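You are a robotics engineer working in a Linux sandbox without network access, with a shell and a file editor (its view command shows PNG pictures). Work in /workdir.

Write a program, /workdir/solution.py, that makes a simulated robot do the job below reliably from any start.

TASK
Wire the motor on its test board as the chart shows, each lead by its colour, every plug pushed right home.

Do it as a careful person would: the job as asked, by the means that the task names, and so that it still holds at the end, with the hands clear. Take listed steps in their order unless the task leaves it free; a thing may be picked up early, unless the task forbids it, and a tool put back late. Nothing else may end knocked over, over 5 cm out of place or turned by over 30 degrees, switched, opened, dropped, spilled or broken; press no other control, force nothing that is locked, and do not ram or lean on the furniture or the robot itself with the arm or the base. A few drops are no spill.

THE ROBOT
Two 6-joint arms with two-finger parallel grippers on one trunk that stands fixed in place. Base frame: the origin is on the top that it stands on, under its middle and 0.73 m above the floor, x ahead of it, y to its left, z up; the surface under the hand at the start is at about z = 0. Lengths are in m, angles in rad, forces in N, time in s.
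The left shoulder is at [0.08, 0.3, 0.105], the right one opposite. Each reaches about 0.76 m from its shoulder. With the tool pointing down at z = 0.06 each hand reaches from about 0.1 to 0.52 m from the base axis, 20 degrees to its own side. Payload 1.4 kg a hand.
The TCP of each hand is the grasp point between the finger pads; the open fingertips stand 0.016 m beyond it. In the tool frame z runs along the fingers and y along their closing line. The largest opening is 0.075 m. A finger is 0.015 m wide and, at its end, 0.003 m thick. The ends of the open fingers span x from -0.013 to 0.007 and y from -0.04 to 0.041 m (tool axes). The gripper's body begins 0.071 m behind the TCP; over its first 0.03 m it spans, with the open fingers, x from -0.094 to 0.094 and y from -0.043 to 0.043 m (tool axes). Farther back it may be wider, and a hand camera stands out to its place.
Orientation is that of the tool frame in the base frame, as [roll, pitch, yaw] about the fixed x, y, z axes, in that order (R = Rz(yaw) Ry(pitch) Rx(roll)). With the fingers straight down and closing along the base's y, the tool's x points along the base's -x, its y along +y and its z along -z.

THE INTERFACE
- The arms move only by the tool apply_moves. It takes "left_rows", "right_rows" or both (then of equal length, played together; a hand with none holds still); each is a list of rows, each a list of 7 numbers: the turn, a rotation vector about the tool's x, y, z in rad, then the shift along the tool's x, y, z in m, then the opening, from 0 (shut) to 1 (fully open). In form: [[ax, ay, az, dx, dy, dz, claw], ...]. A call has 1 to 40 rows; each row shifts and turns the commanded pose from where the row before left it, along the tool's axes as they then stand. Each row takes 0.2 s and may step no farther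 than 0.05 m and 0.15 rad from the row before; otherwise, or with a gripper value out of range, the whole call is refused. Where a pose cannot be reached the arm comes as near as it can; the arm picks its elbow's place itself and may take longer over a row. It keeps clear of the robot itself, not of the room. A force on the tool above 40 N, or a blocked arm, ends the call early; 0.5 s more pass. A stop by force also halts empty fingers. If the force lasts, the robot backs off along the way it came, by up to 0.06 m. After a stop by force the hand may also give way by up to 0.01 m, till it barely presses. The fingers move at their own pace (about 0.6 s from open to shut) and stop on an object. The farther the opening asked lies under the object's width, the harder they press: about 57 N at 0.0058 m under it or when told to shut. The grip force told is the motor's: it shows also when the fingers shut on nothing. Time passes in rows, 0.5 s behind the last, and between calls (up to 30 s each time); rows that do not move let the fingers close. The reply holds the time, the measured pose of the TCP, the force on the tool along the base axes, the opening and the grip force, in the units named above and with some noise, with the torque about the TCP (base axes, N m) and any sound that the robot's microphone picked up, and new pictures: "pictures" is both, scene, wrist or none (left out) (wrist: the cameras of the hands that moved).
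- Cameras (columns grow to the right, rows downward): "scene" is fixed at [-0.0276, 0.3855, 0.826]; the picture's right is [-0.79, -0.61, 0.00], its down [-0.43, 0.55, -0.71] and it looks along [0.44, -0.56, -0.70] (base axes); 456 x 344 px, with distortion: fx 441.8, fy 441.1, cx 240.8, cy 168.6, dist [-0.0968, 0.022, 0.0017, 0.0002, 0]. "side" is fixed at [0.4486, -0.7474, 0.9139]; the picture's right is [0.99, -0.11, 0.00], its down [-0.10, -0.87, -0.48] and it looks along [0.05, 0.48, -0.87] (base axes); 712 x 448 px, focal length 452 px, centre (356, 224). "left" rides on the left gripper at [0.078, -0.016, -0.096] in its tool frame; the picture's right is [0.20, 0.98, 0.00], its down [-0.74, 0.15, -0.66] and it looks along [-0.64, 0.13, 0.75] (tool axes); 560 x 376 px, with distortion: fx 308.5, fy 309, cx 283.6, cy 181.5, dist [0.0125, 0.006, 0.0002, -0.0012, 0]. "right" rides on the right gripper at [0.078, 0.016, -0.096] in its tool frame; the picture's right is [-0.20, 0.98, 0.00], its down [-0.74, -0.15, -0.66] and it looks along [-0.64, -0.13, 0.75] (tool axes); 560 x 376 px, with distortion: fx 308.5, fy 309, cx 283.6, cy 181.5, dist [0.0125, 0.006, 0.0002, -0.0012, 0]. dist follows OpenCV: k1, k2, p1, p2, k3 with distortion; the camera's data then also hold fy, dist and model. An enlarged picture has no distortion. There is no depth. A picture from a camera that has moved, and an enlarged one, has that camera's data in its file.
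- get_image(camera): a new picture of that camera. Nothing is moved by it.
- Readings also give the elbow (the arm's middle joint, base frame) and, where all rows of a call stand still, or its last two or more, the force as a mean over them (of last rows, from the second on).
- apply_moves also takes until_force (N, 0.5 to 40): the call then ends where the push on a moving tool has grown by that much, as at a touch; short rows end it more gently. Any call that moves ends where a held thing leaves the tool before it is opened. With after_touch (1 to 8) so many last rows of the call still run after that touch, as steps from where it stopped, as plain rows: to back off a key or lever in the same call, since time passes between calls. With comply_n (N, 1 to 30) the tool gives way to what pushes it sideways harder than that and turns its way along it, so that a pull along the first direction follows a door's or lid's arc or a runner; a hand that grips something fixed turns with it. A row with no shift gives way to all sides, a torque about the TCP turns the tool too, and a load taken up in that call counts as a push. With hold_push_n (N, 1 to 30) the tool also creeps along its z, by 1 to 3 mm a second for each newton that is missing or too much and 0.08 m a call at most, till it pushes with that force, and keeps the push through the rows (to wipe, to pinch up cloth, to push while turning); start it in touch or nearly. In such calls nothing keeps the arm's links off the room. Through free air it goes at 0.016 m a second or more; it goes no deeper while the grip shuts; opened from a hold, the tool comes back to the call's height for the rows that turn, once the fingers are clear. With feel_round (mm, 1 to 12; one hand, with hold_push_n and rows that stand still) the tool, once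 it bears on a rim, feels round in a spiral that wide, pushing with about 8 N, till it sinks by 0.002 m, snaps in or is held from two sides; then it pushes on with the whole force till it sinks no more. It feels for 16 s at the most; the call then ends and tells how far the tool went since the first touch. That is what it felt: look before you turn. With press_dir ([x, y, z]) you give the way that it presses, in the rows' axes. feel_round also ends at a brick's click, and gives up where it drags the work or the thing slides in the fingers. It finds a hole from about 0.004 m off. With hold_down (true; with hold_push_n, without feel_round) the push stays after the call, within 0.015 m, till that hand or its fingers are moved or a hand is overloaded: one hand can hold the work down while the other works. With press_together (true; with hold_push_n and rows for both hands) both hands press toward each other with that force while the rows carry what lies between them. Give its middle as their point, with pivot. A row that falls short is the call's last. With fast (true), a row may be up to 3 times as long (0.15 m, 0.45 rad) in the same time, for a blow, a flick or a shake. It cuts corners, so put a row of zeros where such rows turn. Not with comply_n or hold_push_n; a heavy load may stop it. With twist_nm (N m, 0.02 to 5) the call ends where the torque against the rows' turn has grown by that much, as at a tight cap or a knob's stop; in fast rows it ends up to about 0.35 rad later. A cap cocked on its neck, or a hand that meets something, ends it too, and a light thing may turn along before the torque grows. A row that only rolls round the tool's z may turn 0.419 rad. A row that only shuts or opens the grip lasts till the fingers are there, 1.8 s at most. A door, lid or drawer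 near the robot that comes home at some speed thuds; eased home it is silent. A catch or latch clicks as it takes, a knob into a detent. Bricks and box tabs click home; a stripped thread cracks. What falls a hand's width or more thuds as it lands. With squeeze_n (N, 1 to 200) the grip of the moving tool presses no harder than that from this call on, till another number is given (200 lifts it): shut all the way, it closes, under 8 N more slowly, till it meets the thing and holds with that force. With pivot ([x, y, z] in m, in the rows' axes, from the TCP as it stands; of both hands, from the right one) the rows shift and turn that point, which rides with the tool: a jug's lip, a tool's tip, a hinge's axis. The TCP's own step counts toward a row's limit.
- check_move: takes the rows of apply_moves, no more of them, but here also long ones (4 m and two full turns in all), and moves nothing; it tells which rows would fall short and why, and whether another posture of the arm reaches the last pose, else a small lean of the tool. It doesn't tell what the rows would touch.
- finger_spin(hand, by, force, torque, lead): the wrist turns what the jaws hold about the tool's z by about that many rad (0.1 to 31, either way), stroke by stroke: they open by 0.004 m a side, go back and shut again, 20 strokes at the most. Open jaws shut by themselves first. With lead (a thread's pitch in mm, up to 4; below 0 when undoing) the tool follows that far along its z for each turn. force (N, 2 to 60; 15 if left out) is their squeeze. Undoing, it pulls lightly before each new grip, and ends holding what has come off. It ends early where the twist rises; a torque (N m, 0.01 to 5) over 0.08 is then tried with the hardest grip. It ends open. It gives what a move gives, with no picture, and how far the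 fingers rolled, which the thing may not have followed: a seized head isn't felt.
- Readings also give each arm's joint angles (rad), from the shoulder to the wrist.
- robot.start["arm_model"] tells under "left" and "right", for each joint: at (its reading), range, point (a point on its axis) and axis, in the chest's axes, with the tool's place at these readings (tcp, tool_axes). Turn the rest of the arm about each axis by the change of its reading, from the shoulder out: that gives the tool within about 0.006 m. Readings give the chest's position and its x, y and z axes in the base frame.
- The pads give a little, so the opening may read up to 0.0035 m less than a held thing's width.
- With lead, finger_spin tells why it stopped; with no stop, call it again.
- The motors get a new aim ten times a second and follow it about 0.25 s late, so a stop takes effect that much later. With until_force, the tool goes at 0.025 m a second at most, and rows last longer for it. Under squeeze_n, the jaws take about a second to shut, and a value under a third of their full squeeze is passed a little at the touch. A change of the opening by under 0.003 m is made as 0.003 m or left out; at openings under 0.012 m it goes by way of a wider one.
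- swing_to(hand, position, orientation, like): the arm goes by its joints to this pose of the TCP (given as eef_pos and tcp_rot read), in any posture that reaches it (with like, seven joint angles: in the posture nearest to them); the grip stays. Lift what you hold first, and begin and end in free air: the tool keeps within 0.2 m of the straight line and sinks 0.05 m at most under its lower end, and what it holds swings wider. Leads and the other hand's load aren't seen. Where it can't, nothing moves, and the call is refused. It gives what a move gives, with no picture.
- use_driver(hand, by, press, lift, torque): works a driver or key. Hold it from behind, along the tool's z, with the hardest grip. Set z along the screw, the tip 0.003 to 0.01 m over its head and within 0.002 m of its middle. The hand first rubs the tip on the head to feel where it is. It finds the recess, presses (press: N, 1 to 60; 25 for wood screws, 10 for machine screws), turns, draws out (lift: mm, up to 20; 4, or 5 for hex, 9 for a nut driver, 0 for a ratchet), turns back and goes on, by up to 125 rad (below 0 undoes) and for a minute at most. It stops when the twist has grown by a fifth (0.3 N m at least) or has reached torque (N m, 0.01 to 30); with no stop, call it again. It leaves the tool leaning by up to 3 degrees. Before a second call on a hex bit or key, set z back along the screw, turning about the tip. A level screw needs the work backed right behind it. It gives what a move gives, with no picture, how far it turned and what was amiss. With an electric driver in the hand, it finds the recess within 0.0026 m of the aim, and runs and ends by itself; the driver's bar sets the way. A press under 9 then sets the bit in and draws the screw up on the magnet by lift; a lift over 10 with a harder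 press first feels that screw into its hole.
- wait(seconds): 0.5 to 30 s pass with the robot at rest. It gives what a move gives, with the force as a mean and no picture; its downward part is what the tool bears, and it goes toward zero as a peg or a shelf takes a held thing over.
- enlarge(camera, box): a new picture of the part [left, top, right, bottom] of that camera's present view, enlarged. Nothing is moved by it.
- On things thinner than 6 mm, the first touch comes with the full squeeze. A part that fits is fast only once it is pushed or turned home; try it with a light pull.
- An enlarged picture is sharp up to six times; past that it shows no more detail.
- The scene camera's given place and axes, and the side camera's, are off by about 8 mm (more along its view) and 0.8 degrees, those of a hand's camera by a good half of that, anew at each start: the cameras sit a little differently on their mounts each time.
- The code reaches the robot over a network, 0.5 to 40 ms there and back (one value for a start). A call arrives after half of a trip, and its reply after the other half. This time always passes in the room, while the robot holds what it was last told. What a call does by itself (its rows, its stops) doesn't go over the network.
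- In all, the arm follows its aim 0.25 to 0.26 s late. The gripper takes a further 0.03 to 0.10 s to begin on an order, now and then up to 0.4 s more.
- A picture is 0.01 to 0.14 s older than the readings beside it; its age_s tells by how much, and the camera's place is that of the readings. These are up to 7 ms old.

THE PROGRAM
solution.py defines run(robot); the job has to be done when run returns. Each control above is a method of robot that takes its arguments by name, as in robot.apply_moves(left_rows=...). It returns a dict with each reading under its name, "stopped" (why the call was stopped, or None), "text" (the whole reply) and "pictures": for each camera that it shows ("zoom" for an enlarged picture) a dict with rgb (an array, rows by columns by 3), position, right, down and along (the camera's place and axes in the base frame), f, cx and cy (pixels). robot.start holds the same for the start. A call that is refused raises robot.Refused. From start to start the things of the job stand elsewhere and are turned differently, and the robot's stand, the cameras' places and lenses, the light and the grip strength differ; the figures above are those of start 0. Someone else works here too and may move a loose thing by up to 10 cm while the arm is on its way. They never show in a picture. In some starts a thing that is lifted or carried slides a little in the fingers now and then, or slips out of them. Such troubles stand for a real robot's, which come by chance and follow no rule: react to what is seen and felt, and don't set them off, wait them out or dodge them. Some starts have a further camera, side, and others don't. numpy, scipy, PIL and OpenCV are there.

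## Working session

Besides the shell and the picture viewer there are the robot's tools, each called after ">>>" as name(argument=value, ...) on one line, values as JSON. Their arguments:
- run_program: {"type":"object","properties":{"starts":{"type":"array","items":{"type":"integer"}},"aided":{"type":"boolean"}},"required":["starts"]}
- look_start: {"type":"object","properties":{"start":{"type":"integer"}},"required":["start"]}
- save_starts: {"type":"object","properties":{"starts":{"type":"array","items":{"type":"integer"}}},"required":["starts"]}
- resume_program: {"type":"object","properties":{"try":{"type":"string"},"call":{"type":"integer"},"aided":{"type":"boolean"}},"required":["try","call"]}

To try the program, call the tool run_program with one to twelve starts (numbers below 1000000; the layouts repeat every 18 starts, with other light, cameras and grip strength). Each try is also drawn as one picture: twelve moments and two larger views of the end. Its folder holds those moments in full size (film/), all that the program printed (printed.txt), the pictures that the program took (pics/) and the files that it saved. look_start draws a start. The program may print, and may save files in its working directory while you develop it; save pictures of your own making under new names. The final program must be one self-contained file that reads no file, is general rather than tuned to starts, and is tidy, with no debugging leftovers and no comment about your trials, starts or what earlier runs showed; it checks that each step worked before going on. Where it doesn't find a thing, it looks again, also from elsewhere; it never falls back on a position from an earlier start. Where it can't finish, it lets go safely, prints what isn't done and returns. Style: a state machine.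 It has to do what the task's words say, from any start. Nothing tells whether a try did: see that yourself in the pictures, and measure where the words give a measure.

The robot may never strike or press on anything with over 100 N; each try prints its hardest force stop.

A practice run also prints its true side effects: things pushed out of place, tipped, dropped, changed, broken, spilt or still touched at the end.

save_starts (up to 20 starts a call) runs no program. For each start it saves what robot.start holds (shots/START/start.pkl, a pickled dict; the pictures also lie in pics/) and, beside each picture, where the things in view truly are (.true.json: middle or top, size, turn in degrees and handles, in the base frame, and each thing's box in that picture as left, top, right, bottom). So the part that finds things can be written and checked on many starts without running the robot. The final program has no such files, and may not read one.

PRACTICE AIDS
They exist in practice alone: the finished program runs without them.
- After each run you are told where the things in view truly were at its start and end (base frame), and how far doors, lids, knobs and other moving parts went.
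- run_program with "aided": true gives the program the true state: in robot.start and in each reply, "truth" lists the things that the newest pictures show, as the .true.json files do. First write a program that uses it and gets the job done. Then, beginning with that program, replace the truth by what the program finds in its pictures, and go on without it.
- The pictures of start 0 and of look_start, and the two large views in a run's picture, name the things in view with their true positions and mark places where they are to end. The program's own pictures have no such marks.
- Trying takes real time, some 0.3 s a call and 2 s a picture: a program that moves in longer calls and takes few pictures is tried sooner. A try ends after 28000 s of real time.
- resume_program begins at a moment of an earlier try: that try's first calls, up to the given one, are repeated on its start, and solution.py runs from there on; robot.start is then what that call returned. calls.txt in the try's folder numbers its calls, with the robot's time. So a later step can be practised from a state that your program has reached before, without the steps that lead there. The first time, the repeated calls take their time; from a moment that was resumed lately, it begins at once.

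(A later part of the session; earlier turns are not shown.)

```bash
cd /workdir; cat s/e_arm.py s/d_room.py
```

```text
# ----------------------------------------------------------------- the arm
class Trouble(Exception):
    """A step did not work out."""


class Stopped(Trouble):
    """The robot ended a move early."""


BASE_RADIUS, BASE_TOP = .06, .17
FULL_GAP, FINGERTIP = .075, np.array([.0055, .0018, .016])
MASSES = np.array([1.1, .7, .45, .37, .9])
SAG = np.array([0, .0014, .0015, .0047, .015, 0])
FRICTION = np.array([[-.004, -.018, -.014, -.011, -.013, -.011], [.005, .012, .01, .013, .013, .013]])
JERKINESS = np.array([.0012, .004, .003, .0025, .002, .002])
EASY_POSTURE = (-.2, .1, 1.1, 0, 0)
ROCKING = np.array([(0, 0, 0, np.cos(a), np.sin(a), 0) for a in np.arange(12) * np.pi / 3])
SUBSETS = np.array([[k >> j & 1 for j in range(6)] for k in range(1, 64)], bool)


def weight_torques(q):
    T, P, axes = chain(np.zeros(3), q)
    centres = np.array([(P[1] + P[2]) / 2, .3 * P[2] + .7 * P[3], (P[3] + P[4]) / 2, P[4], ap(T, [-.04, 0, -.11])])
    borne = np.triu(np.ones((6, 5)), -1) * MASSES * 9.8
    levers = borne @ centres - borne.sum(1)[:, None] * P
    return axes[:, 1] * levers[:, 0] - axes[:, 0] * levers[:, 1]


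def explore(ends, clear):
    """A way between two sets of joint angles, from two trees of `clear` steps that grow toward each other; or None."""
    def nearest(tree, q):
        return min(tree, key=lambda way: np.linalg.norm(way[-1] - q))

    rng, trees = np.random.default_rng(0), [[[q]] for q in ends]
    low, high = np.maximum(np.minimum(*ends) - .6, [*Q_LOW[:2], ELBOW_STRAIGHT, *Q_LOW[3:]]), np.minimum(np.maximum(*ends) + .6, Q_HIGH)
    for k in range(1200):
        aim = rng.uniform(low + .1, high - .1)
        way = nearest(trees[k % 2], aim)
        q = way[-1] + unit(aim - way[-1]) * min(np.linalg.norm(aim - way[-1]), rng.uniform(.1, .5))
        if clear(way[-1], q):
            trees[k % 2].append([*way, q])
            back = nearest(trees[1 - k % 2], q)
            if clear(q, back[-1]):
                way = [*way, q, *back[::-1]][::1 - 2 * (k % 2)]
                for i in range(len(way)):
                    del way[i + 1:max((j for j in range(i + 2, len(way)) if clear(way[i], way[j])), default=0)]
                return way
    return None


class Arm:
    """One arm. Its q and T are the true ones as far as calibration knows them; `read` and `aim` are the motors'."""

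    def __init__(self, robot, hand):
        self.robot, self.hand = robot, hand
        self.base = np.array([.06, .3 if hand == 'left' else -.3, 0.])
        self.offset, self.sag, self.lag, self.spring = np.zeros(6), SAG, FRICTION.copy(), np.zeros(6)
        self.note(robot.start)
        self.lens = View(robot.start['pictures'][hand])
        self.given_mount = inv(self.read_pose) @ self.lens.T
        self.mount, self.aim, self.gap, self.load = self.given_mount, None, self.span, np.zeros((0, 4))
        self.screen(self.lens, .015, .006)

    def note(self, reply):
        self.reply = reply
        self.read_pose = frame(Rot.from_euler('xyz', reply[self.hand + '_tcp_rot']).as_matrix(), reply[self.hand + '_eef_pos'])
        self.read = solve(self.base, self.read_pose)[0]
        self.span, self.squeeze = reply[self.hand + '_finger_gap'], reply[self.hand + '_gripper_force']

    def error(self, q):
        return self.offset + self.sag * weight_torques(q)

    @property
    def q(self):
        return self.read + self.error(self.read + self.offset)

    @property
    def T(self):
        return self.pose(self.q)

    def pose(self, q):
        return chain(self.base, q)[0]

    def reach(self, T, margin=.04):
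        """Joint angles for a tool pose, or None."""
        q = solve(self.base, T)[0]
        motors = q - self.error(q) if q[2] > ELBOW_STRAIGHT else q + 9
        return q if min((motors - Q_LOW).min(), (Q_HIGH - motors).min()) > margin else None

    def lean(self, T, point=np.zeros(3)):
        """Joint angles that bring a point of the tool where T has it, leaning outward as little as need be."""
        at = ap(T, point)
        for tilt in rad(np.arange(0, 110, 3)):
            R = rotv(heading(bearing(at - self.base) - np.pi / 2) * tilt) @ T[:3, :3]
            q = self.reach(frame(R, at - R @ point))
            if q is not None and abs(wrap(q[0] - bearing(at - self.base))) < 1.2:
                return q
        return None

    @property
    def eye(self):
        return ap(self.T, self.mount[:3, 3])

    def lowest(self):
        """The height of the lowest corner of the fingertips."""
        return ap(self.T, [(x, side * (self.span / 2 + FINGERTIP[1]), FINGERTIP[2]) for x in (-.008, .004) for side in (-1, 1)])[:, 2].min()

    def sees(self, at):
        return self.lens.holds(self.lens.project(ap(inv(self.mount), at)), -20)

    def look(self, at=None, width=.09):
        """A picture of the hand's camera, enlarged round the point `at` of the tool if one is given."""
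        if at is None:
            view = View(self.robot.get_image(camera=self.hand)['pictures'][self.hand])
        else:
            if not self.sees(at):
                raise Trouble('what is to be looked at is out of sight')
            P = ap(inv(self.mount), at)
            half = self.lens.size / self.lens.size[0] * self.lens.f[0] * width / P[2] / 2
            half *= min(1, (self.lens.size / half).min() / 2)
            middle = np.clip(self.lens.project(P), half, self.lens.size - half)
            view = View(self.robot.enlarge(camera=self.hand, box=np.r_[middle - half, middle + half].astype(int).tolist())['pictures']['zoom'])
        view.T = self.T @ self.mount
        self.screen(view, self.span)
        return view

    def screen(self, view, gap, margin=0.):
        """Blank the hand in a picture of its own camera."""
        balls = np.r_[fingers(gap), PALM[:6]] + [0, 0, 0, margin]
        balls[:, :3] = ap(inv(self.mount), balls[:, :3])
        view.hide([balls[:-6:2], balls[1:-6:2], balls[-6:]])

    # ---- motion
    def anchor(self):
        """Make the commanded pose the one that the arm has now or, where that is refused, one a little way toward an easy posture."""
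        self.aim, self.spring = self.read.copy(), np.zeros(6)
        for aim in self.read + np.outer([0, .03, .08, .2], np.r_[self.read[0], EASY_POSTURE] - self.read):
            T = self.pose(aim)
            with suppress(self.robot.Refused):
                self.note(self.robot.swing_to(hand=self.hand, position=T[:3, 3].tolist(), orientation=Rot.from_matrix(T[:3, :3]).as_euler('xyz').tolist()))
                self.aim = aim
                return
            P('  ANCHOR refused')  #D

    def send(self, aims, pace=1., rest=2, **options):
        """Command the motors through these joint angles."""
        if self.aim is None:
            self.anchor()
        rows, claw = [], float(np.clip(self.gap / FULL_GAP, 0, 1))
        for aim in np.clip(np.reshape(aims, (-1, 6)), Q_LOW + .002, Q_HIGH - .002):
            count = 1
            while True:
                poses = [self.pose(q) for q in np.linspace(self.aim, aim, count + 1)]
                steps = np.array([[*logr(d[:3, :3]), *d[:3, 3], claw] for d in (inv(a) @ b for a, b in zip(poses, poses[1:]))])
                excess = max(np.linalg.norm(steps[:, :3], axis=1).max() / .12, np.linalg.norm(steps[:, 3:6], axis=1).max() / .035) / pace
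                if excess <= 1:
                    break
                count = max(count + 1, int(count * excess))
            rows, self.aim = rows + steps.tolist(), aim
        rows += [[0.] * 6 + [claw]] * rest
        heard, astray = '', False
        for i in range(0, len(rows), 40):
            call = {self.hand + '_rows': rows[i:i + 40]}
            try:
                astray |= len(aims) > 0 and 'fall short' in self.robot.check_move(**call)['text']
                if astray: P('  why', self.robot.check_move(**call)['text'][:200])  #D
                self.note(self.robot.apply_moves(**call, **options))
            except self.robot.Refused as why:
                self.aim = None
                raise Trouble(f'a move was refused: {why}')
            heard += self.reply['text']
            if self.reply['stopped']:
                self.aim = None
                raise Stopped(f'a move was stopped: {self.reply["stopped"]}')
        if astray:
            P('  ASTRAY', self.robot.calls)  #D
            self.aim = None
        return heard

    def bend(self, q, point, force):
        """How far the motors' aim must lie ahead for a point of the tool to push with a force."""
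        T, places, axes = chain(self.base, q)
        return np.cross(axes, ap(T, point) - places) @ force / STIFFNESS

    def follow(self, way, push=None, point=np.zeros(3), **options):
        """Go through joint angles, with each motor's aim ahead by as much as its friction holds it back.

        `push` gives for each of them a force that the arm's springs are to put on `point` of the tool."""
        if self.aim is None:
            self.anchor()
        start = at = self.read
        aims, lead, sense = [], self.aim - at - self.spring, np.zeros(6)
        lead = np.clip(lead, self.lag[0] - .015, self.lag[1] + .015)
        for q, force in zip(way, np.broadcast_to(np.zeros(3) if push is None else push, (len(way), 3))):
            step = q - self.error(q) - at
            sense = np.where(np.abs(step) > .001, np.sign(step), sense)
            ahead = np.where(sense > 0, self.lag[1], np.where(sense < 0, self.lag[0], lead))
            ahead = np.where((np.abs(step) < .015) & (sense * lead > sense * ahead), lead, ahead)
            aims += [at + ahead + self.spring] * bool(np.abs(ahead - lead).max() > .01)
            self.spring = self.bend(q, point, force)
            at, lead = at + step, ahead
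            aims.append(at + lead + self.spring)
        heard = self.send(aims, **options)
        if push is None and self.aim is not None:
            behind = self.aim - self.read
            if (behind < FRICTION[0] - .02).any() or (behind > FRICTION[1] + .02).any():
                self.aim = None
            else:
                behind = np.clip(behind, FRICTION - .012, FRICTION + .012)
                self.lag += .3 * (behind - self.lag) * [sense < 0, sense > 0] * (np.abs(self.read - start) > .01)
        return heard

    def push(self, point, force, rock=0.):
        """Put a force on a point of the tool that meets something firm, while the wrist rocks by an angle.

        A move that ends with the aim far ahead of the tool counts as blocked, so such a force is eased again at the end."""
        if self.aim is None:
            self.anchor()
        spring = self.bend(self.q, point, force)
        change, lead = spring - self.spring, np.clip(self.aim - self.read - self.spring, *self.lag)
        ahead = spring + self.sag * STIFFNESS * change + np.select([change < -.002, change > .002], self.lag, lead)
        kept = min((.045 if force[2] > 0 else .11) / np.linalg.norm((self.pose(self.read + ahead) - self.pose(self.read))[:3, 3]), 1)
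        turns = rock * ROCKING if rock else np.zeros((6 if kept < 1 else 0, 6))
        self.spring = kept * spring
        return self.send(self.read + np.r_[ahead + turns, [kept * ahead]], pace=.5)

    def miss(self, T, point, lever):
        now = self.T
        return np.r_[ap(T, point) - ap(now, point), lever * logr(T[:3, :3] @ now[:3, :3].T)]

    def settle(self, T, point, within=.001, lever=.04, upright=1., tries=8):
        """Bring a point of the tool where T has it, by those joints that can be trusted with the step."""
        weights = np.array([1, 1, upright, 1, 1, 1])
        for _ in range(tries):
            miss = weights * self.miss(T, point, lever)
            if np.linalg.norm(miss) < within:
                break
            if np.linalg.norm(miss) > .05:
                raise Trouble('the hand is far from where it should be')
            now, places, axes = chain(self.base, self.q)
            J = weights[:, None] * np.r_[np.cross(axes, ap(now, point) - places).T, lever * axes.T]
            steps = np.linalg.pinv(J * SUBSETS[:, None], 1e-3) @ miss
            risk = ((steps @ J.T - miss) ** 2).sum(1) + SUBSETS @ (JERKINESS ** 2 * (J ** 2).sum(0))
            self.follow([self.q + steps[risk.argmin()]], rest=1)
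        return np.linalg.norm(weights * self.miss(T, point, lever))

    def line(self, T, point=np.zeros(3), step=.015):
        """Joint angles along the straight way of a point of the tool to the pose T, as far as it is in reach."""
        now = self.T
        a, b, turn = ap(now, point), ap(T, point), logr(T[:3, :3] @ now[:3, :3].T)
        way = [self.q]
        for t in np.linspace(0, 1, 2 + int(np.linalg.norm(b - a) / step + np.linalg.norm(turn) / .2))[1:]:
            R = rotv(t * turn) @ now[:3, :3]
            q = self.lean(frame(R, a + t * (b - a) - R @ point), point)
            if q is not None and np.abs(q - way[-1]).max() < .5:
                way.append(q)
        return way[1:]

    def grip(self, gap, force=200):
        self.gap = gap
        self.send([], rest=5, squeeze_n=force)

    # ---- keeping clear
    def balls(self, q, gap, laden=True):
        """Balls that stand for fingers, load, hand and links, and how many of them ride with the tool."""
        T, P, axes = chain(self.base, q)
        tool = np.r_[fingers(gap), self.load[:None if laden else 0], PALM, [(.087, self.mount[1, 3], -.106, .018)]]
        elbow = P[2] + rotv(axes[2] * (q[1] + q[2])) @ UP * FORE[1]
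        links = np.r_[[P[4] + .07 * axes[4], P[4], P[3]], np.linspace(P[3], elbow, 5)[1:], np.linspace(P[2], P[1], 4)[:2]]
        return np.r_[np.c_[ap(T, tool[:, :3]), tool[:, 3]], np.c_[links, np.full(len(links), .042)]], len(tool)

    def own_room(self, balls):
        """The least clearance of some balls from the arm's own base."""
        P = balls[:, :3] - self.base
        return (np.hypot(np.maximum(np.hypot(P[:, 0], P[:, 1]) - BASE_RADIUS, 0), np.maximum(P[:, 2] - BASE_TOP, 0)) - balls[:, 3]).min()

    def room(self, q, solids, gap=None, floor=0., laden=True):
        """The least clearance of the arm from the solids, the table and its own base. Fingertips may come down to `floor`."""
        balls, count = self.balls(q, max(self.gap, self.span) if gap is None else gap, laden)
        above = balls[:, 2] - np.where(np.arange(len(balls)) < 8, floor, 0)
        return min((np.minimum(distances(solids, balls[:, :3]), above) - balls[:, 3]).min(), self.own_room(balls[:count]))

    def route(self, goal, solids, margin=.015, floor=.01, leash=None):
        """A short way to the joint angles `goal` that keeps clear of the solids and within the `leash` (a place and a length)."""
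        ends = [self.q, goal]
        least = [self.room(q, solids, floor=floor) - .003 for q in ends]
        spots = [self.pose(q)[:3, 3] for q in ends]
        slack = leash and max(leash[1], *np.linalg.norm(spots - leash[0], axis=1) + .015)

        def clear(a, b, widening):
            for t in np.random.default_rng(0).permutation(np.linspace(0, 1, 3 + int(np.abs(b - a).max() / .035))):
                q = a + t * (b - a)
                at = self.pose(q)[:3, 3]
                need = min(margin, *(room + widening * np.linalg.norm(at - spot) for room, spot in zip(least, spots)))
                if self.room(q, solids, floor=floor) < need or leash and np.linalg.norm(at - leash[0]) > slack:
                    return False
            return True

        def length(way):
            marks = np.array([ap(self.pose(q), [(0, 0, 0), (.08, 0, -.1), (-.04, 0, -.2)]) for q in way])
            return np.linalg.norm(np.diff(marks, axis=0), axis=2).sum()

        def exits(q, widening):
            T = self.pose(q)
            home = unit((self.base - T[:3, 3]) * [1, 1, 0])
            stops = [self.lean(shifted(T, d * way)) for d in (.03, .07, .12, .18) for way in (UP, -T[:3, 2], UP + home)]
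            stops += [self.lean(shifted(T, .1 * way + .05 * UP)) for way in (np.cross(UP, home), np.cross(home, UP), -home)]
            return [[]] + [[stop] for stop in stops if stop is not None and clear(q, stop, widening)]

        for widening in (.15, .02):
            if clear(*ends, widening):
                return [goal]
            first, last = (exits(q, widening) for q in ends)
            folded = [[(ends[0][0] + goal[0]) / 2, -.4, .35, 1.1, 0, (ends[0][5] + goal[5]) / 2]]
            for way in sorted((np.array([ends[0], *a, *middle, *b, goal]) for a in first for b in last for middle in ([], folded)), key=length):
                if all(clear(a, b, widening) for a, b in zip(way, way[1:])):
                    return list(way[1:])
        for widening in (.05, 0, -.05):
            way = explore(ends, partial(clear, widening=widening))
            if way:
                return way[1:]
        raise Trouble('no clear way')


# ---------------------------------------------------------------- the room
CHART_SIZE, CHART_LEAN = (.42, .3), rad(30)
CHART_FACE = twist([0, 0, .005, np.pi / 2 - CHART_LEAN, 0, 0])
FINGER = np.array([(.002, .002, .012, .004), (-.004, .004, -.002, .008), (-.003, .008, -.022, .011), (-.024, .006, -.025, .008),
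                   (-.008, .014, -.05, .015), (-.034, .008, -.035, .009), (-.045, .01, -.045, .012), (-.075, .012, -.06, .015)])
PALM = np.array([(x, y, -.088, .02) for x in (-.075, -.045, -.01) for y in (-.025, .025)] +
                [(-.044, 0, -.125, .035), (-.044, 0, -.17, .035), (.035, 0, -.125, .012), (.06, 0, -.11, .014)])


def solid(T, box, top, bottom=0., rounding=0.):
    """An upright box in the frame T, with its sides swollen by `rounding`."""
    low, high = np.array([box[0], box[2], bottom]), np.array([box[1], box[3], top])
    return np.r_[inv(T @ frame(p=(low + high) / 2))[:3].ravel(), (high - low) / 2, rounding]


def post(T, at, radius, top):
    return solid(T, (at[0], at[0], at[1], at[1]), top, rounding=radius)


def cube(at, half):
    return solid(frame(p=at), (-half, half, -half, half), half, -half)


def board_solids(B):
    return [solid(B, PLATE, .018), solid(B, MAINS, .047), solid(B, (-.048, .06, .03, .11), .097), solid(B, (-.072, -.04, .065, .075), .062),
            post(B, (.125, .067), .017, .087)] + [solid(B, block, TOP) for block in BLOCKS]


def chart_solids(C):
    half = CHART_SIZE[0] / 2
    return [solid(C @ CHART_FACE, (-half, half, 0, CHART_SIZE[1]), 0, -.01), solid(C, (-half, half, 0, .195), .008),
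            solid(C, (-half + .03, half - .03, .08, .195), .14)]


def distances(solids, P):
    """From each point to the nearest solid."""
    M = solids[:, :12].reshape(-1, 3, 4)
    d = np.maximum(np.abs(M[:, :, :3] @ P.T + M[:, :, 3:]) - solids[:, 12:15, None], 0)
    return np.hypot(np.maximum(np.hypot(d[:, 0], d[:, 1]) - solids[:, 15:], 0), d[:, 2]).min(0, initial=np.inf)


def cast(eye, rays, solids):
    """Where rays that point downward meet the solids or the table."""
    P = eye + 0 * rays
    for _ in range(50):
        P = P + rays * np.minimum(distances(solids, P), P[:, 2] / -rays[:, 2])[:, None]
    return P


def fingers(gap):
    """Balls (place and radius) that stand for the two fingers, tip first."""
    one = FINGER + [0, gap / 2, 0, 0]
    return np.stack([one, one * [1, -1, 1, 1]], 1).reshape(-1, 4)
```

```bash
cd /workdir; cat s/h_plans.py; cat s/a_geo.py
```

```text
# ------------------------------------------------------------------- plans
GRIP_BACK, DEEP_GRIP, LEAD_REACH = .038, .033, .3
OPEN_TO_LOOK, OPEN_TO_PASS = .045, .028
WORK_ANGLE, STEEPEST_GRIP, UPRIGHT_ANGLE, WALL_HEIGHT = rad(29), rad(50), rad(12), .028
INWARD = 1.55
CAMERA_STALK = np.array([(.087, 0, -.106), (.06, 0, -.11)])


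def held_plug(angle, ahead=GRIP_BACK):
    axis = np.array([np.sin(angle), 0, np.cos(angle)])
    return Plug(GRIP_POINT + ahead * axis, axis)


def plug_balls(plug):
    return np.c_[plug.at(np.array([.003, .023, .033, .043])), [.003, .007, .007, .007]]


def plug_solid(plug):
    middle = plug.at(MIDDLE)
    return solid(flat(*middle[:2], bearing(plug.axis)), (-.02, .028, 0, 0), middle[2] + .004, rounding=.005)


def camera_pose(arm, target, side, tilt, distance):
    """The tool's pose that has `target` in the picture a little above the fingertips."""
    R = attitude(side, tilt)
    return frame(R, target - R @ (distance * unit([-.4, 0, .92]) + arm.mount[:3, 3]))


class Sight:
    """Spots that are to be seen, best from a `distance` and with the view at an `angle` to a `normal`, past some `screens`."""

    def __init__(self, spots, screens, distance, angle=0., normal=UP):
        self.spots, self.screens, self.distance, self.angle, self.normal = spots, np.array(screens), distance, angle, normal
        self.weights = np.ones(len(spots))

    def quality(self, arm, T, screened=True):
        """How well the hand's camera sees each spot when the tool has the pose T."""
        camera = T @ arm.mount
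        uv, lines = arm.lens.project(ap(inv(camera), self.spots)), camera[:3, 3] - self.spots
        plain = arm.lens.holds(uv, 30) & ~np.isnan(arm.lens.sample(uv[None])[0, :, 0])
        if screened:
            along = self.spots + np.multiply.outer(np.linspace(.06, .8, 15), lines)
            plain &= distances(self.screens, along.reshape(-1, 3)).reshape(15, -1).min(0) > 0
        far, askew = np.linalg.norm(lines, axis=1) / self.distance - 1, np.arccos(np.clip(unit(lines) @ self.normal, -1, 1)) - self.angle
        return plain * np.exp(-(far / .6) ** 2 - (askew / .9) ** 2)

    def vantage(self, arm, solids, used):
        """Joint angles for the look that shows the most, away from the eyes already `used`; None if there are none."""
        def worth(q, screened=True):
            T = arm.pose(q)
            apart = min([np.linalg.norm(ap(T, arm.mount[:3, 3]) - eye) for eye in used] + [.12])
            return self.weights @ self.quality(arm, T, screened) * (.04 + apart) / (12 + np.linalg.norm(q - arm.q))

        rng, options = np.random.default_rng(len(used)), []
        for spot in rng.choice(self.spots, 1500, p=self.weights / self.weights.sum()):
            target = spot + rng.normal(0, .12 * self.distance, 3)
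            T = camera_pose(arm, target, bearing(arm.base - target) + rng.uniform(-2, 2), rng.uniform(-.7, .9), self.distance * rng.uniform(.7, 1.5))
            options.append(arm.reach(T, .08) if T[2, 3] > .09 else None)
        options = (q for q in options if q is not None and q[0] * np.sign(arm.base[1]) > -INWARD)
        options = sorted(options, key=partial(worth, screened=False), reverse=True)
        return max(islice((q for q in options if arm.room(q, solids, OPEN_TO_LOOK) > .025), 20), key=worth, default=None)


class Grasp:
    """A way to take a lying plug: its pin toward the camera (+1) or away (-1), and the tool's skew, roll and tilt."""

    def __init__(self, way, skew, roll, tilt):
        self.way, self.skew, self.roll, self.tilt = way, rad(skew), rad(roll), rad(tilt)
        self.square = abs(roll) <= 15 and abs(skew) <= 12 and abs(tilt) <= 35
        self.cost = np.interp(abs(roll), [0, 20, 35], [0, 30, 130]) + .7 * abs(tilt + 5) + 1.2 * abs(skew)
        self.cost += 35 * (way < 0) + 15 * (tilt > 15) + 70 * (not self.square)
        self.gap = OPEN_TO_PASS + (.012 + .013 * abs(np.sin(self.skew))) / np.cos(self.skew) - .012

    def pose(self, plug):
        along = bearing(plug.axis) + self.skew
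        R = rotv(heading(along) * self.roll) @ attitude(along + np.pi * (self.way < 0), self.tilt)
        return frame(R, plug.at(GRIP_BACK) - R @ GRIP_POINT)


GRASPS = sorted((Grasp(way, skew, roll, tilt) for way in (1, -1) for skew in range(-48, 49, 12) for roll in range(-35, 36, 5)
                 for tilt in range(-35, 46, 5)), key=lambda grasp: grasp.cost)


def plan_grasp(arm, plug, solids, failed=(), chosen=None):
    """The best way for this arm to take a lying plug, and its cost; or None.

    Tool poses like those that have `failed` cost more, and the way already `chosen` less."""
    plug = Plug(plug.tip + max(BODY_RADIUS - plug.at(GRIP_BACK)[2], 0) * UP, plug.axis)
    least, enough = (-.003, 0) if plug.at(GRIP_BACK)[2] > .02 else (.002, .009)
    best = (None, np.inf)
    for grasp in [chosen, *GRASPS] if chosen else GRASPS:
        if grasp.cost >= best[1]:
            break
        T = grasp.pose(plug)
        q = arm.reach(T, .05)
        if q is not None and arm.reach(shifted(T, -.03 * T[:3, 2])) is not None:
            room = arm.room(q, solids, grasp.gap, -.02)
            alike = sum(np.linalg.norm(D[:3, 3]) < .02 and np.linalg.norm(logr(D[:3, :3])) < rad(20) for D in (inv(T) @ F for F in failed))
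            if room > least:
                cost = grasp.cost + 12000 * max(enough - room, 0) + 30 * alike - 25 * (grasp is chosen)
                best = min(best, (grasp, cost), key=lambda option: option[1])
    return best


class Rearing:
    """Turning a held plug about its tip, which rests at `spot` on a wall that lies ahead along `toward`.

    The plug's lean from the vertical goes from `lean` to UPRIGHT_ANGLE, the tool's tilt from `tilt` to `last_tilt`."""

    def __init__(self, spot, toward, held, angle, steepest):
        self.spot, self.toward, self.last_tilt = spot, toward, angle - UPRIGHT_ANGLE
        self.length = (held.tip - GRIP_POINT) @ held.axis - PIN_RADIUS
        self.lean = min(grip_angle(held) - self.last_tilt, steepest)
        self.tilt = grip_angle(held) - self.lean

    def pose(self, lean, tilt):
        """The hand rises a little faster than the arc, so that the tip slides up the wall and does not jam."""
        R, rise = attitude(bearing(self.toward), tilt), .006 * (self.lean - lean)
        return frame(R, self.spot + rise * UP + self.length * (UP * np.cos(lean) - self.toward * np.sin(lean)) - R @ GRIP_POINT)

    def poses(self):
        return [self.pose(lean, self.tilt) for lean in (self.lean, min(self.lean, rad(35)))] + [self.pose(UPRIGHT_ANGLE, self.last_tilt)]


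def hook_risk(T, cables):
    """How near the hand's camera comes to the cables, whose loops would catch on its stalk; 0 if it stays well away."""
    return max(1 - distances(cables, ap(T, CAMERA_STALK)).min() / .07, 0) ** 2


def plan_rearing(arm, held, angle, B, solids, cables, anchor):
    """The best place on a block's outer wall for rearing the held plug to a grip `angle`, in reach of the lead's `anchor`; or None."""
    sites = [(x, y, turn) for x, turn, block in ((BLOCKS[0][0], 0, BLOCKS[0]), (BLOCKS[2][1], np.pi, BLOCKS[2]))
             for y in np.arange(block[2] + .016, block[3] - .015, .011)]
    sites += [(x, block[2], np.pi / 2) for block in BLOCKS for x in np.arange(block[0] + .016, block[1] - .015, .012)]
    options, here = [], arm.T[:3, 3]
    for x, y, turn in sites:
        spot = ap(B, [x, y, WALL_HEIGHT] - PIN_RADIUS * heading(turn))
        if anchor is not None and np.linalg.norm(spot - anchor) > LEAD_REACH - .05:
            continue
        zones = cables if anchor is None else np.r_[cables, [post(np.eye(4), anchor + .06 * unit(spot - anchor), .008, .16)]]
        for skew, steepest in product(rad([0, -13, 13, -26, 26]), rad([66, 72])):
            rearing = Rearing(spot, B[:3, :3] @ heading(turn + skew), held, angle, steepest)
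            poses = rearing.poses()
            cost = .25 * np.linalg.norm(spot - here) + .6 * skew ** 2 + .3 * steepest + max(hook_risk(T, zones) for T in poses)
            cost += 1.5 * max(ap(inv(B) @ poses[-1], CAMERA_STALK[0])[1], -.085) + 3 * max(.24 - np.linalg.norm((poses[0][:3, 3] - arm.base)[:2]), 0)
            options.append((cost, rearing))
    best = (np.inf, None)
    for cost, rearing in sorted(options, key=lambda option: option[0]):
        if cost > best[0]:
            break
        way = [arm.reach(T, .06) for T in rearing.poses()]
        if all(q is not None for q in way):
            room = min(arm.room(q, solids, laden=False) for q in way)
            if room > .001:
                best = min(best, (cost + 8 * max(.008 - room, 0), rearing), key=lambda option: option[0])
    return best[1]


def plugging_pose(held, hole, up, side):
    """The tool's pose that has the held plug along `up` with its tip at `hole`, and the camera toward the bearing `side`."""
    R = attitude(side, grip_angle(held))
    R = rotv(np.cross(R @ held.axis, -up)) @ R
    return frame(R, hole - R @ held.tip)


def plan_plugging(arm, held, hole, solids, cables, jammed):
    """The cost of putting the held plug into a socket, endless if it is held too much askew for that, and the camera's bearing.

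    Bearings like those at which the plug has `jammed` cost more."""
    best = (np.inf, None)
    for turn in rad(np.arange(-100, 101, 10)):
        side = bearing(arm.base - hole) + turn
        poses = [plugging_pose(held, hole + height * UP, UP, side) for height in (.03, -PIN_LENGTH)]
        way = [arm.reach(T, margin) for T, margin in zip(poses, (.04, .07))]
        if all(q is not None for q in way):
            bend = arm.bend(way[1], held.tip, -28 * UP)
            balls, count = arm.balls(way[1] + .8 * bend, 0)
            room = min(arm.room(way[1], solids, OPEN_TO_PASS, laden=False), arm.own_room(balls[:count]))
            cost = .7 * abs(turn) + 100 * max(.015 - room, 0) + 2 * np.linalg.norm(bend[3:]) + 4 * hook_risk(poses[1], cables)
            cost += sum(.5 * np.exp(-(wrap(side - old) / .3) ** 2) for old in jammed)
            if room > .001 and cost < best[0] and (Q_LOW < way[1] + bend).all() and (way[1] + bend < Q_HIGH).all():
                best = (cost, side)
    return best
from contextlib import suppress
from functools import partial
from itertools import islice, product

import numpy as np
import cv2
from scipy import ndimage as ndi
from scipy.optimize import least_squares
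from scipy.spatial.transform import Rotation as Rot

UP = np.array([0., 0., 1.])
rad, deg = np.radians, np.degrees


# ---------------------------------------------------------------- geometry
def rotv(v):
    return cv2.Rodrigues(np.asarray(v, float))[0]


def logr(R):
    return Rot.from_matrix(R).as_rotvec()


def frame(R=np.eye(3), p=(0, 0, 0)):
    T = np.eye(4)
    T[:3, :3], T[:3, 3] = R, p
    return T


def twist(x):
    return frame(rotv(x[3:6]), x[:3])


def flat(x, y, yaw, z=0.):
    return twist([x, y, z, 0, 0, yaw])


def inv(T):
    return frame(T[:3, :3].T, -T[:3, :3].T @ T[:3, 3])


def ap(T, P):
    return np.asarray(P) @ T[:3, :3].T + T[:3, 3]


def shifted(T, d):
    return frame(T[:3, :3], T[:3, 3] + d)


def unit(v):
    return np.asarray(v, float) / np.linalg.norm(v, axis=-1, keepdims=True)


def heading(a):
    return np.array([np.cos(a), np.sin(a), 0.])


def bearing(v):
    return np.arctan2(v[1], v[0])


def wrap(a):
    return (a + np.pi) % (2 * np.pi) - np.pi


def ramp(x, a, b):
    return np.clip((x - a) / (b - a), 0, 1)


def attitude(side, tilt):
    """Tool axes with the camera toward the bearing `side`, leant by `tilt` so that the camera sinks."""
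    return rotv(UP * (side + np.pi)) @ rotv([0, -tilt, 0]) @ np.diag([-1., 1., -1.])


# -------------------------------------------------------------- kinematics
SHOULDER, UPPER, FORE, WRIST = (.02, .105), .264, (.245, .06), .074
FLANGE = frame([[0, 0, 1], [0, 1, 0], [-1, 0, 0]], (.1663, 0, -.044))
LINKS = np.array([(0, 0, 0), (SHOULDER[0], 0, SHOULDER[1]), (0, 0, UPPER), (FORE[0], 0, FORE[1]), (WRIST, 0, 0), (0, 0, 0)])
AXES = np.eye(3)[[2, 1, 1, 1, 2, 0]]
Q_LOW = np.array([-2.58, -1.535, -1.535, -1.535, -1.535, -2.059])
Q_HIGH = np.array([2.58, 2.059, 1.483, 1.535, 1.535, 2.059])
ELBOW_STRAIGHT = -.9
STIFFNESS = np.array([80., 80., 80., 15., 10., 10.])


def chain(base, q):
    """Tool pose, joint places and joint axes at the joint angles q."""
    R, p, places, axes = np.eye(3), np.array(base, float), [], []
    for link, axis, angle in zip(LINKS, AXES, q):
        p = p + R @ link
        places.append(p)
        axes.append(R @ axis)
        R = R @ rotv(axis * angle)
    return frame(R, p) @ FLANGE, np.array(places), np.array(axes)


def solve(base, T):
    """Joint angles for a tool pose, and the room left to the nearest limit (below 0: out of reach)."""
    x, z = T[:3, 0], T[:3, 2]
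    w = T[:3, 3] - base - FLANGE[0, 3] * z + FLANGE[2, 3] * x
    yaw = bearing(w)
    out, left = heading(yaw), heading(yaw + np.pi / 2)
    side, pitch = np.arcsin(np.clip(z @ left, -1, 1)), np.arctan2(-z[2], z @ out)
    r = w @ out - WRIST * np.cos(pitch) - SHOULDER[0]
    h = w[2] + WRIST * np.sin(pitch) - SHOULDER[1]
    fore, span = np.hypot(*FORE), np.hypot(r, h)
    bend = np.arccos(np.clip((span ** 2 - UPPER ** 2 - fore ** 2) / (2 * UPPER * fore), -1, 1))
    shoulder = np.arctan2(r, h) - np.arctan2(fore * np.sin(bend), UPPER + fore * np.cos(bend))
    elbow = bend - np.arctan2(*FORE)
    normal = out * np.sin(pitch) + UP * np.cos(pitch)
    roll = np.arctan2(x @ np.cross(normal, z), -x @ normal)
    q = np.array([yaw, shoulder, elbow, wrap(pitch - shoulder - elbow), side, roll])
    return q, min((q - Q_LOW).min(), (Q_HIGH - q).min(), 10 * (UPPER + fore - span))
```

```bash
cd /workdir/w; python3 odd.py 054 2>&1 | cut -c1-260 | head -120; cat odd.py | head -40; cat g2.py; cat mk.sh; cat dev.py | head -60
```

```text
054_start100 finish None@1714 | pick18 hoist5 lay6 rear18 enter14 release11 | cal l 8 0.86 True chart 0.84  [rear L@281: a move was stopped: stopped in row 5 (left hand): the held thi] [pick L@314: the grip missed the plug] weak(hover PE@981 0.71) NOSNAP(press
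054_start107 finish None@2329 | pick23 hoist9 lay8 rear21 enter19 release14 | cal l 9 0.87 True chart 0.84  [rear N@435: a move was stopped: stopped in row 5 (left hand): the held thi] ASTRAY(pick N@501) ASTRAY(pick N@501) [pick N@501: the fingers do not get d
054_start19 finish None@1424 | pick15 hoist5 lay5 rear16 enter12 release10 | cal l 8 0.65 True chart 0.86  NOSNAP(press U1@171) MISS(enter Z2@1355)
054_start30 finish None@1326 | pick13 hoist5 lay3 rear13 enter10 release10 | cal l 8 0.89 True chart 0.84  cal r 8 0.69 True out(inspect None@1316:Z1 0.6 0.0)
054_start38 finish None@1664 | pick16 hoist5 lay5 rear15 enter13 release11 | cal l 9 0.62 True chart 0.83  [approach N@460: the plug is not where it was] [approach N@473: the plug is not where it was] cal r 19 2.82 True [approach E@691: a place is out of reach
054_start40 finish None@1429 | pick15 hoist5 lay4 rear15 enter12 release10 | cal l 8 0.81 True chart 0.8  [rear L@207: a move was stopped: stopped in row 11 (left hand): the held th] NOSNAP(press PE@789) NOSNAP(press PE@848) ASTRAY(pick Z2@1293) out(inspect Z2
054_start42 finish None@1429 | pick15 hoist7 lay3 rear21 enter10 release10 | cal r 8 0.94 True chart 0.81  [rear C2@525: a move was stopped: stopped in row 4 (right hand): the held th] ASTRAY(pick N@935) ASTRAY(pick N@935) ASTRAY(pick N@935) ASTRAY(pick N@935)
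054_start44 finish None@1476 | pick15 hoist5 lay5 rear15 enter11 release10 | cal l 8 0.98 True chart 0.88  NOSNAP(press U2@428) cal r 10 0.8 True weak(hover Z2@1401 0.73) out(release Z2@1445:Z2 0.3 0.4) out(inspect None@1466:Z1 -2.4 0.25)
054_start83 finish None@1527 | pick14 hoist5 lay3 rear15 enter13 release11 | cal l 9 0.82 True chart 0.81  MISS(enter L@314) [rear N@545: a move was stopped: stopped in row 4 (left hand): the held thi] NOSNAP(press PE@1007) out(release Z2@1499:Z2 0.4 0.44)
import sys,glob,re
for d in sorted(glob.glob(f'/workdir/runs/{sys.argv[1]}*')):
    try:L=open(d+'/log.txt').read().split('\n')
    except Exception as e:print(d,e);continue
    st='';out=[];n={}
    for l in L:
        w=l.split()
        if not w:continue
        if 'call' in w and not l.startswith(' '):
            st=f"{w[0]} {w[-3]}@{w[-1]}";n[w[0]]=n.get(w[0],0)+1
            if w[0] in('reseat','unplug'):out.append(st.upper())
        if w[0]=='cal':out.append(f'cal {w[1][0]} {w[2]} {w[3]} {w[4]}')
        if w[0]=='chart':out.append(f"chart {w[1]} {'None' if 'None' in l else ''}")
        if w[0] in('TROUBLE','Traceback') or 'Error' in w[0]:out.append(f'[{st}: {l[8:70] if w[0]=="TROUBLE" else l[:90]}]')
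        if w[0] in('MISS','ASTRAY'):out.append(f'{w[0]}({st})')
        if w[0]=='press' and l.startswith(' ') and '*' not in l:out.append(f'NOSNAP({st})')
        if w[0]=='out' and (float(w[2])>1.3 or float(w[3])<.45):out.append(f'out({st}:{w[1]} {w[2]} {w[3]})')
        if w[0]=='held' and float(w[-1])<.75:out.append(f'weak({st} {w[-1]})')
    print(d[14:],st,'|',' '.join(f'{k}{n.get(k,0)}' for k in('pick','hoist','lay','rear','enter','release')),'|',' '.join(out))
import sys,glob,re
d=sorted(glob.glob(f'/workdir/runs/{sys.argv[1]}*'))[0];rg=list(zip(*[iter(map(int,sys.argv[2:]))]*2));c=0;last=''
for l in open(d+'/log.txt'):
    m=re.search(r' call (\d+)$',l)
    if m:c=int(m.group(1))
    if any(a<=c<=b for a,b in rg) and not re.match(r'  (ASTRAY)|choose|plan ',l):
        l=re.sub(r'(\.\d)\d+(?=[^\n]*\])',r'\1',l) if l.startswith('  lying') or l.startswith('  gap') else l
        l=re.sub(r' +',' ',l.rstrip())[:130]
        if l[:8]!=' why lef' or last[:8]!=l[:8]:print(l)
        last=l
#!/bin/bash
cd /workdir; cat s/*.py w/dev.py "$@" > solution.py


# ======================= DEV ONLY
import pickle,time,traceback,re
STOP=7;LIMIT=2500;CALLS=[];AIMS=[]
np.set_printoptions(precision=3,suppress=True,linewidth=190)
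LOG=open('log.txt','w');LAST=[None];TROUBLES=[];FILM=[0]
def P(*a): print(*a,file=LOG,flush=True)
class Rec:
    f=open('log.pks','wb')
    def append(s,r): pickle.dump(r,s.f);s.f.flush()
REC=Rec()
def save(): pickle.dump((CALLS,AIMS),open('calls.pkl','wb'))
_send=Arm.send
def _send2(self,*a,**k):
    r=_send(self,*a,**k);self.aim is None or AIMS.append((self.robot.calls,self.aim.copy(),self.read.copy(),self.spring.copy(),self.lag.copy()));return r
Arm.send=_send2
def slim(v):
    d=dict(v.__dict__);d['mask']=np.isnan(v.rgb[...,0]);d['whole']=v.whole.astype('u1');del d['rgb'];return d
_look=Arm.look
def _look2(self,*a,**k):
    LAST[0]=_look(self,*a,**k);return LAST[0]
Arm.look=_look2
def keep(tag,job,**k):
    a=job.arm;REC.append(dict(tag=tag,v=slim(LAST[0]),mount=a.mount,T=a.T,span=a.span,B=job.B,C=job.C,colour=getattr(job,'colour',None),socket=getattr(job,'socket',None),seated=dict(job.seated),hand=a.hand,**k))
def film(job,half=.48):
    r=job.robot;cam='side' if 'side' in r.start['pictures'] and job.worker.hand=='right' else 'scene'
    v=View(r.start['pictures'][cam]);pt=ap(job.B,[0,0,.05]);u,w=v.pixels(pt);h=min(v.f[0]*half/np.linalg.norm(pt-v.T[:3,3]),v.size[0]/2);H=h*2/3
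    u=np.clip(u,h,v.size[0]-h);w=np.clip(w,H,v.size[1]-H)
    im=np.asarray(r.enlarge(camera=cam,box=[int(u-h),int(w-H),int(u+h),int(w+H)])['pictures']['zoom']['rgb']).astype('u1')
    import sys
    REC.append(dict(tag='film',im=im,text=f"{FILM[0]} {sys._getframe(1).f_code.co_name} {getattr(job,'socket','')}"));FILM[0]+=1
class Counted:
    def __init__(s,r): s.r=r;s.calls=0;s.start=r.start;s.Refused=r.Refused
    def __getattr__(s,n):
        f=getattr(s.r,n)
        def g(**k):
            s.calls+=1;r=f(**k)
            if n not in('get_image','enlarge','check_move'):
                odd=[l for l in r['text'].split('\n') if l.split(':')[0] not in r]
                CALLS.append((s.calls,n,{a:(len(b) if 'rows' in a else b) for a,b in k.items()},odd,{a:b for a,b in r.items() if a not in('text','pictures')}))
            return r
        return g
_run=run
def run(robot):
    try:_run(Counted(robot))
    except Exception:P(traceback.format_exc())
    finally:P('cpu',time.process_time());save()
```

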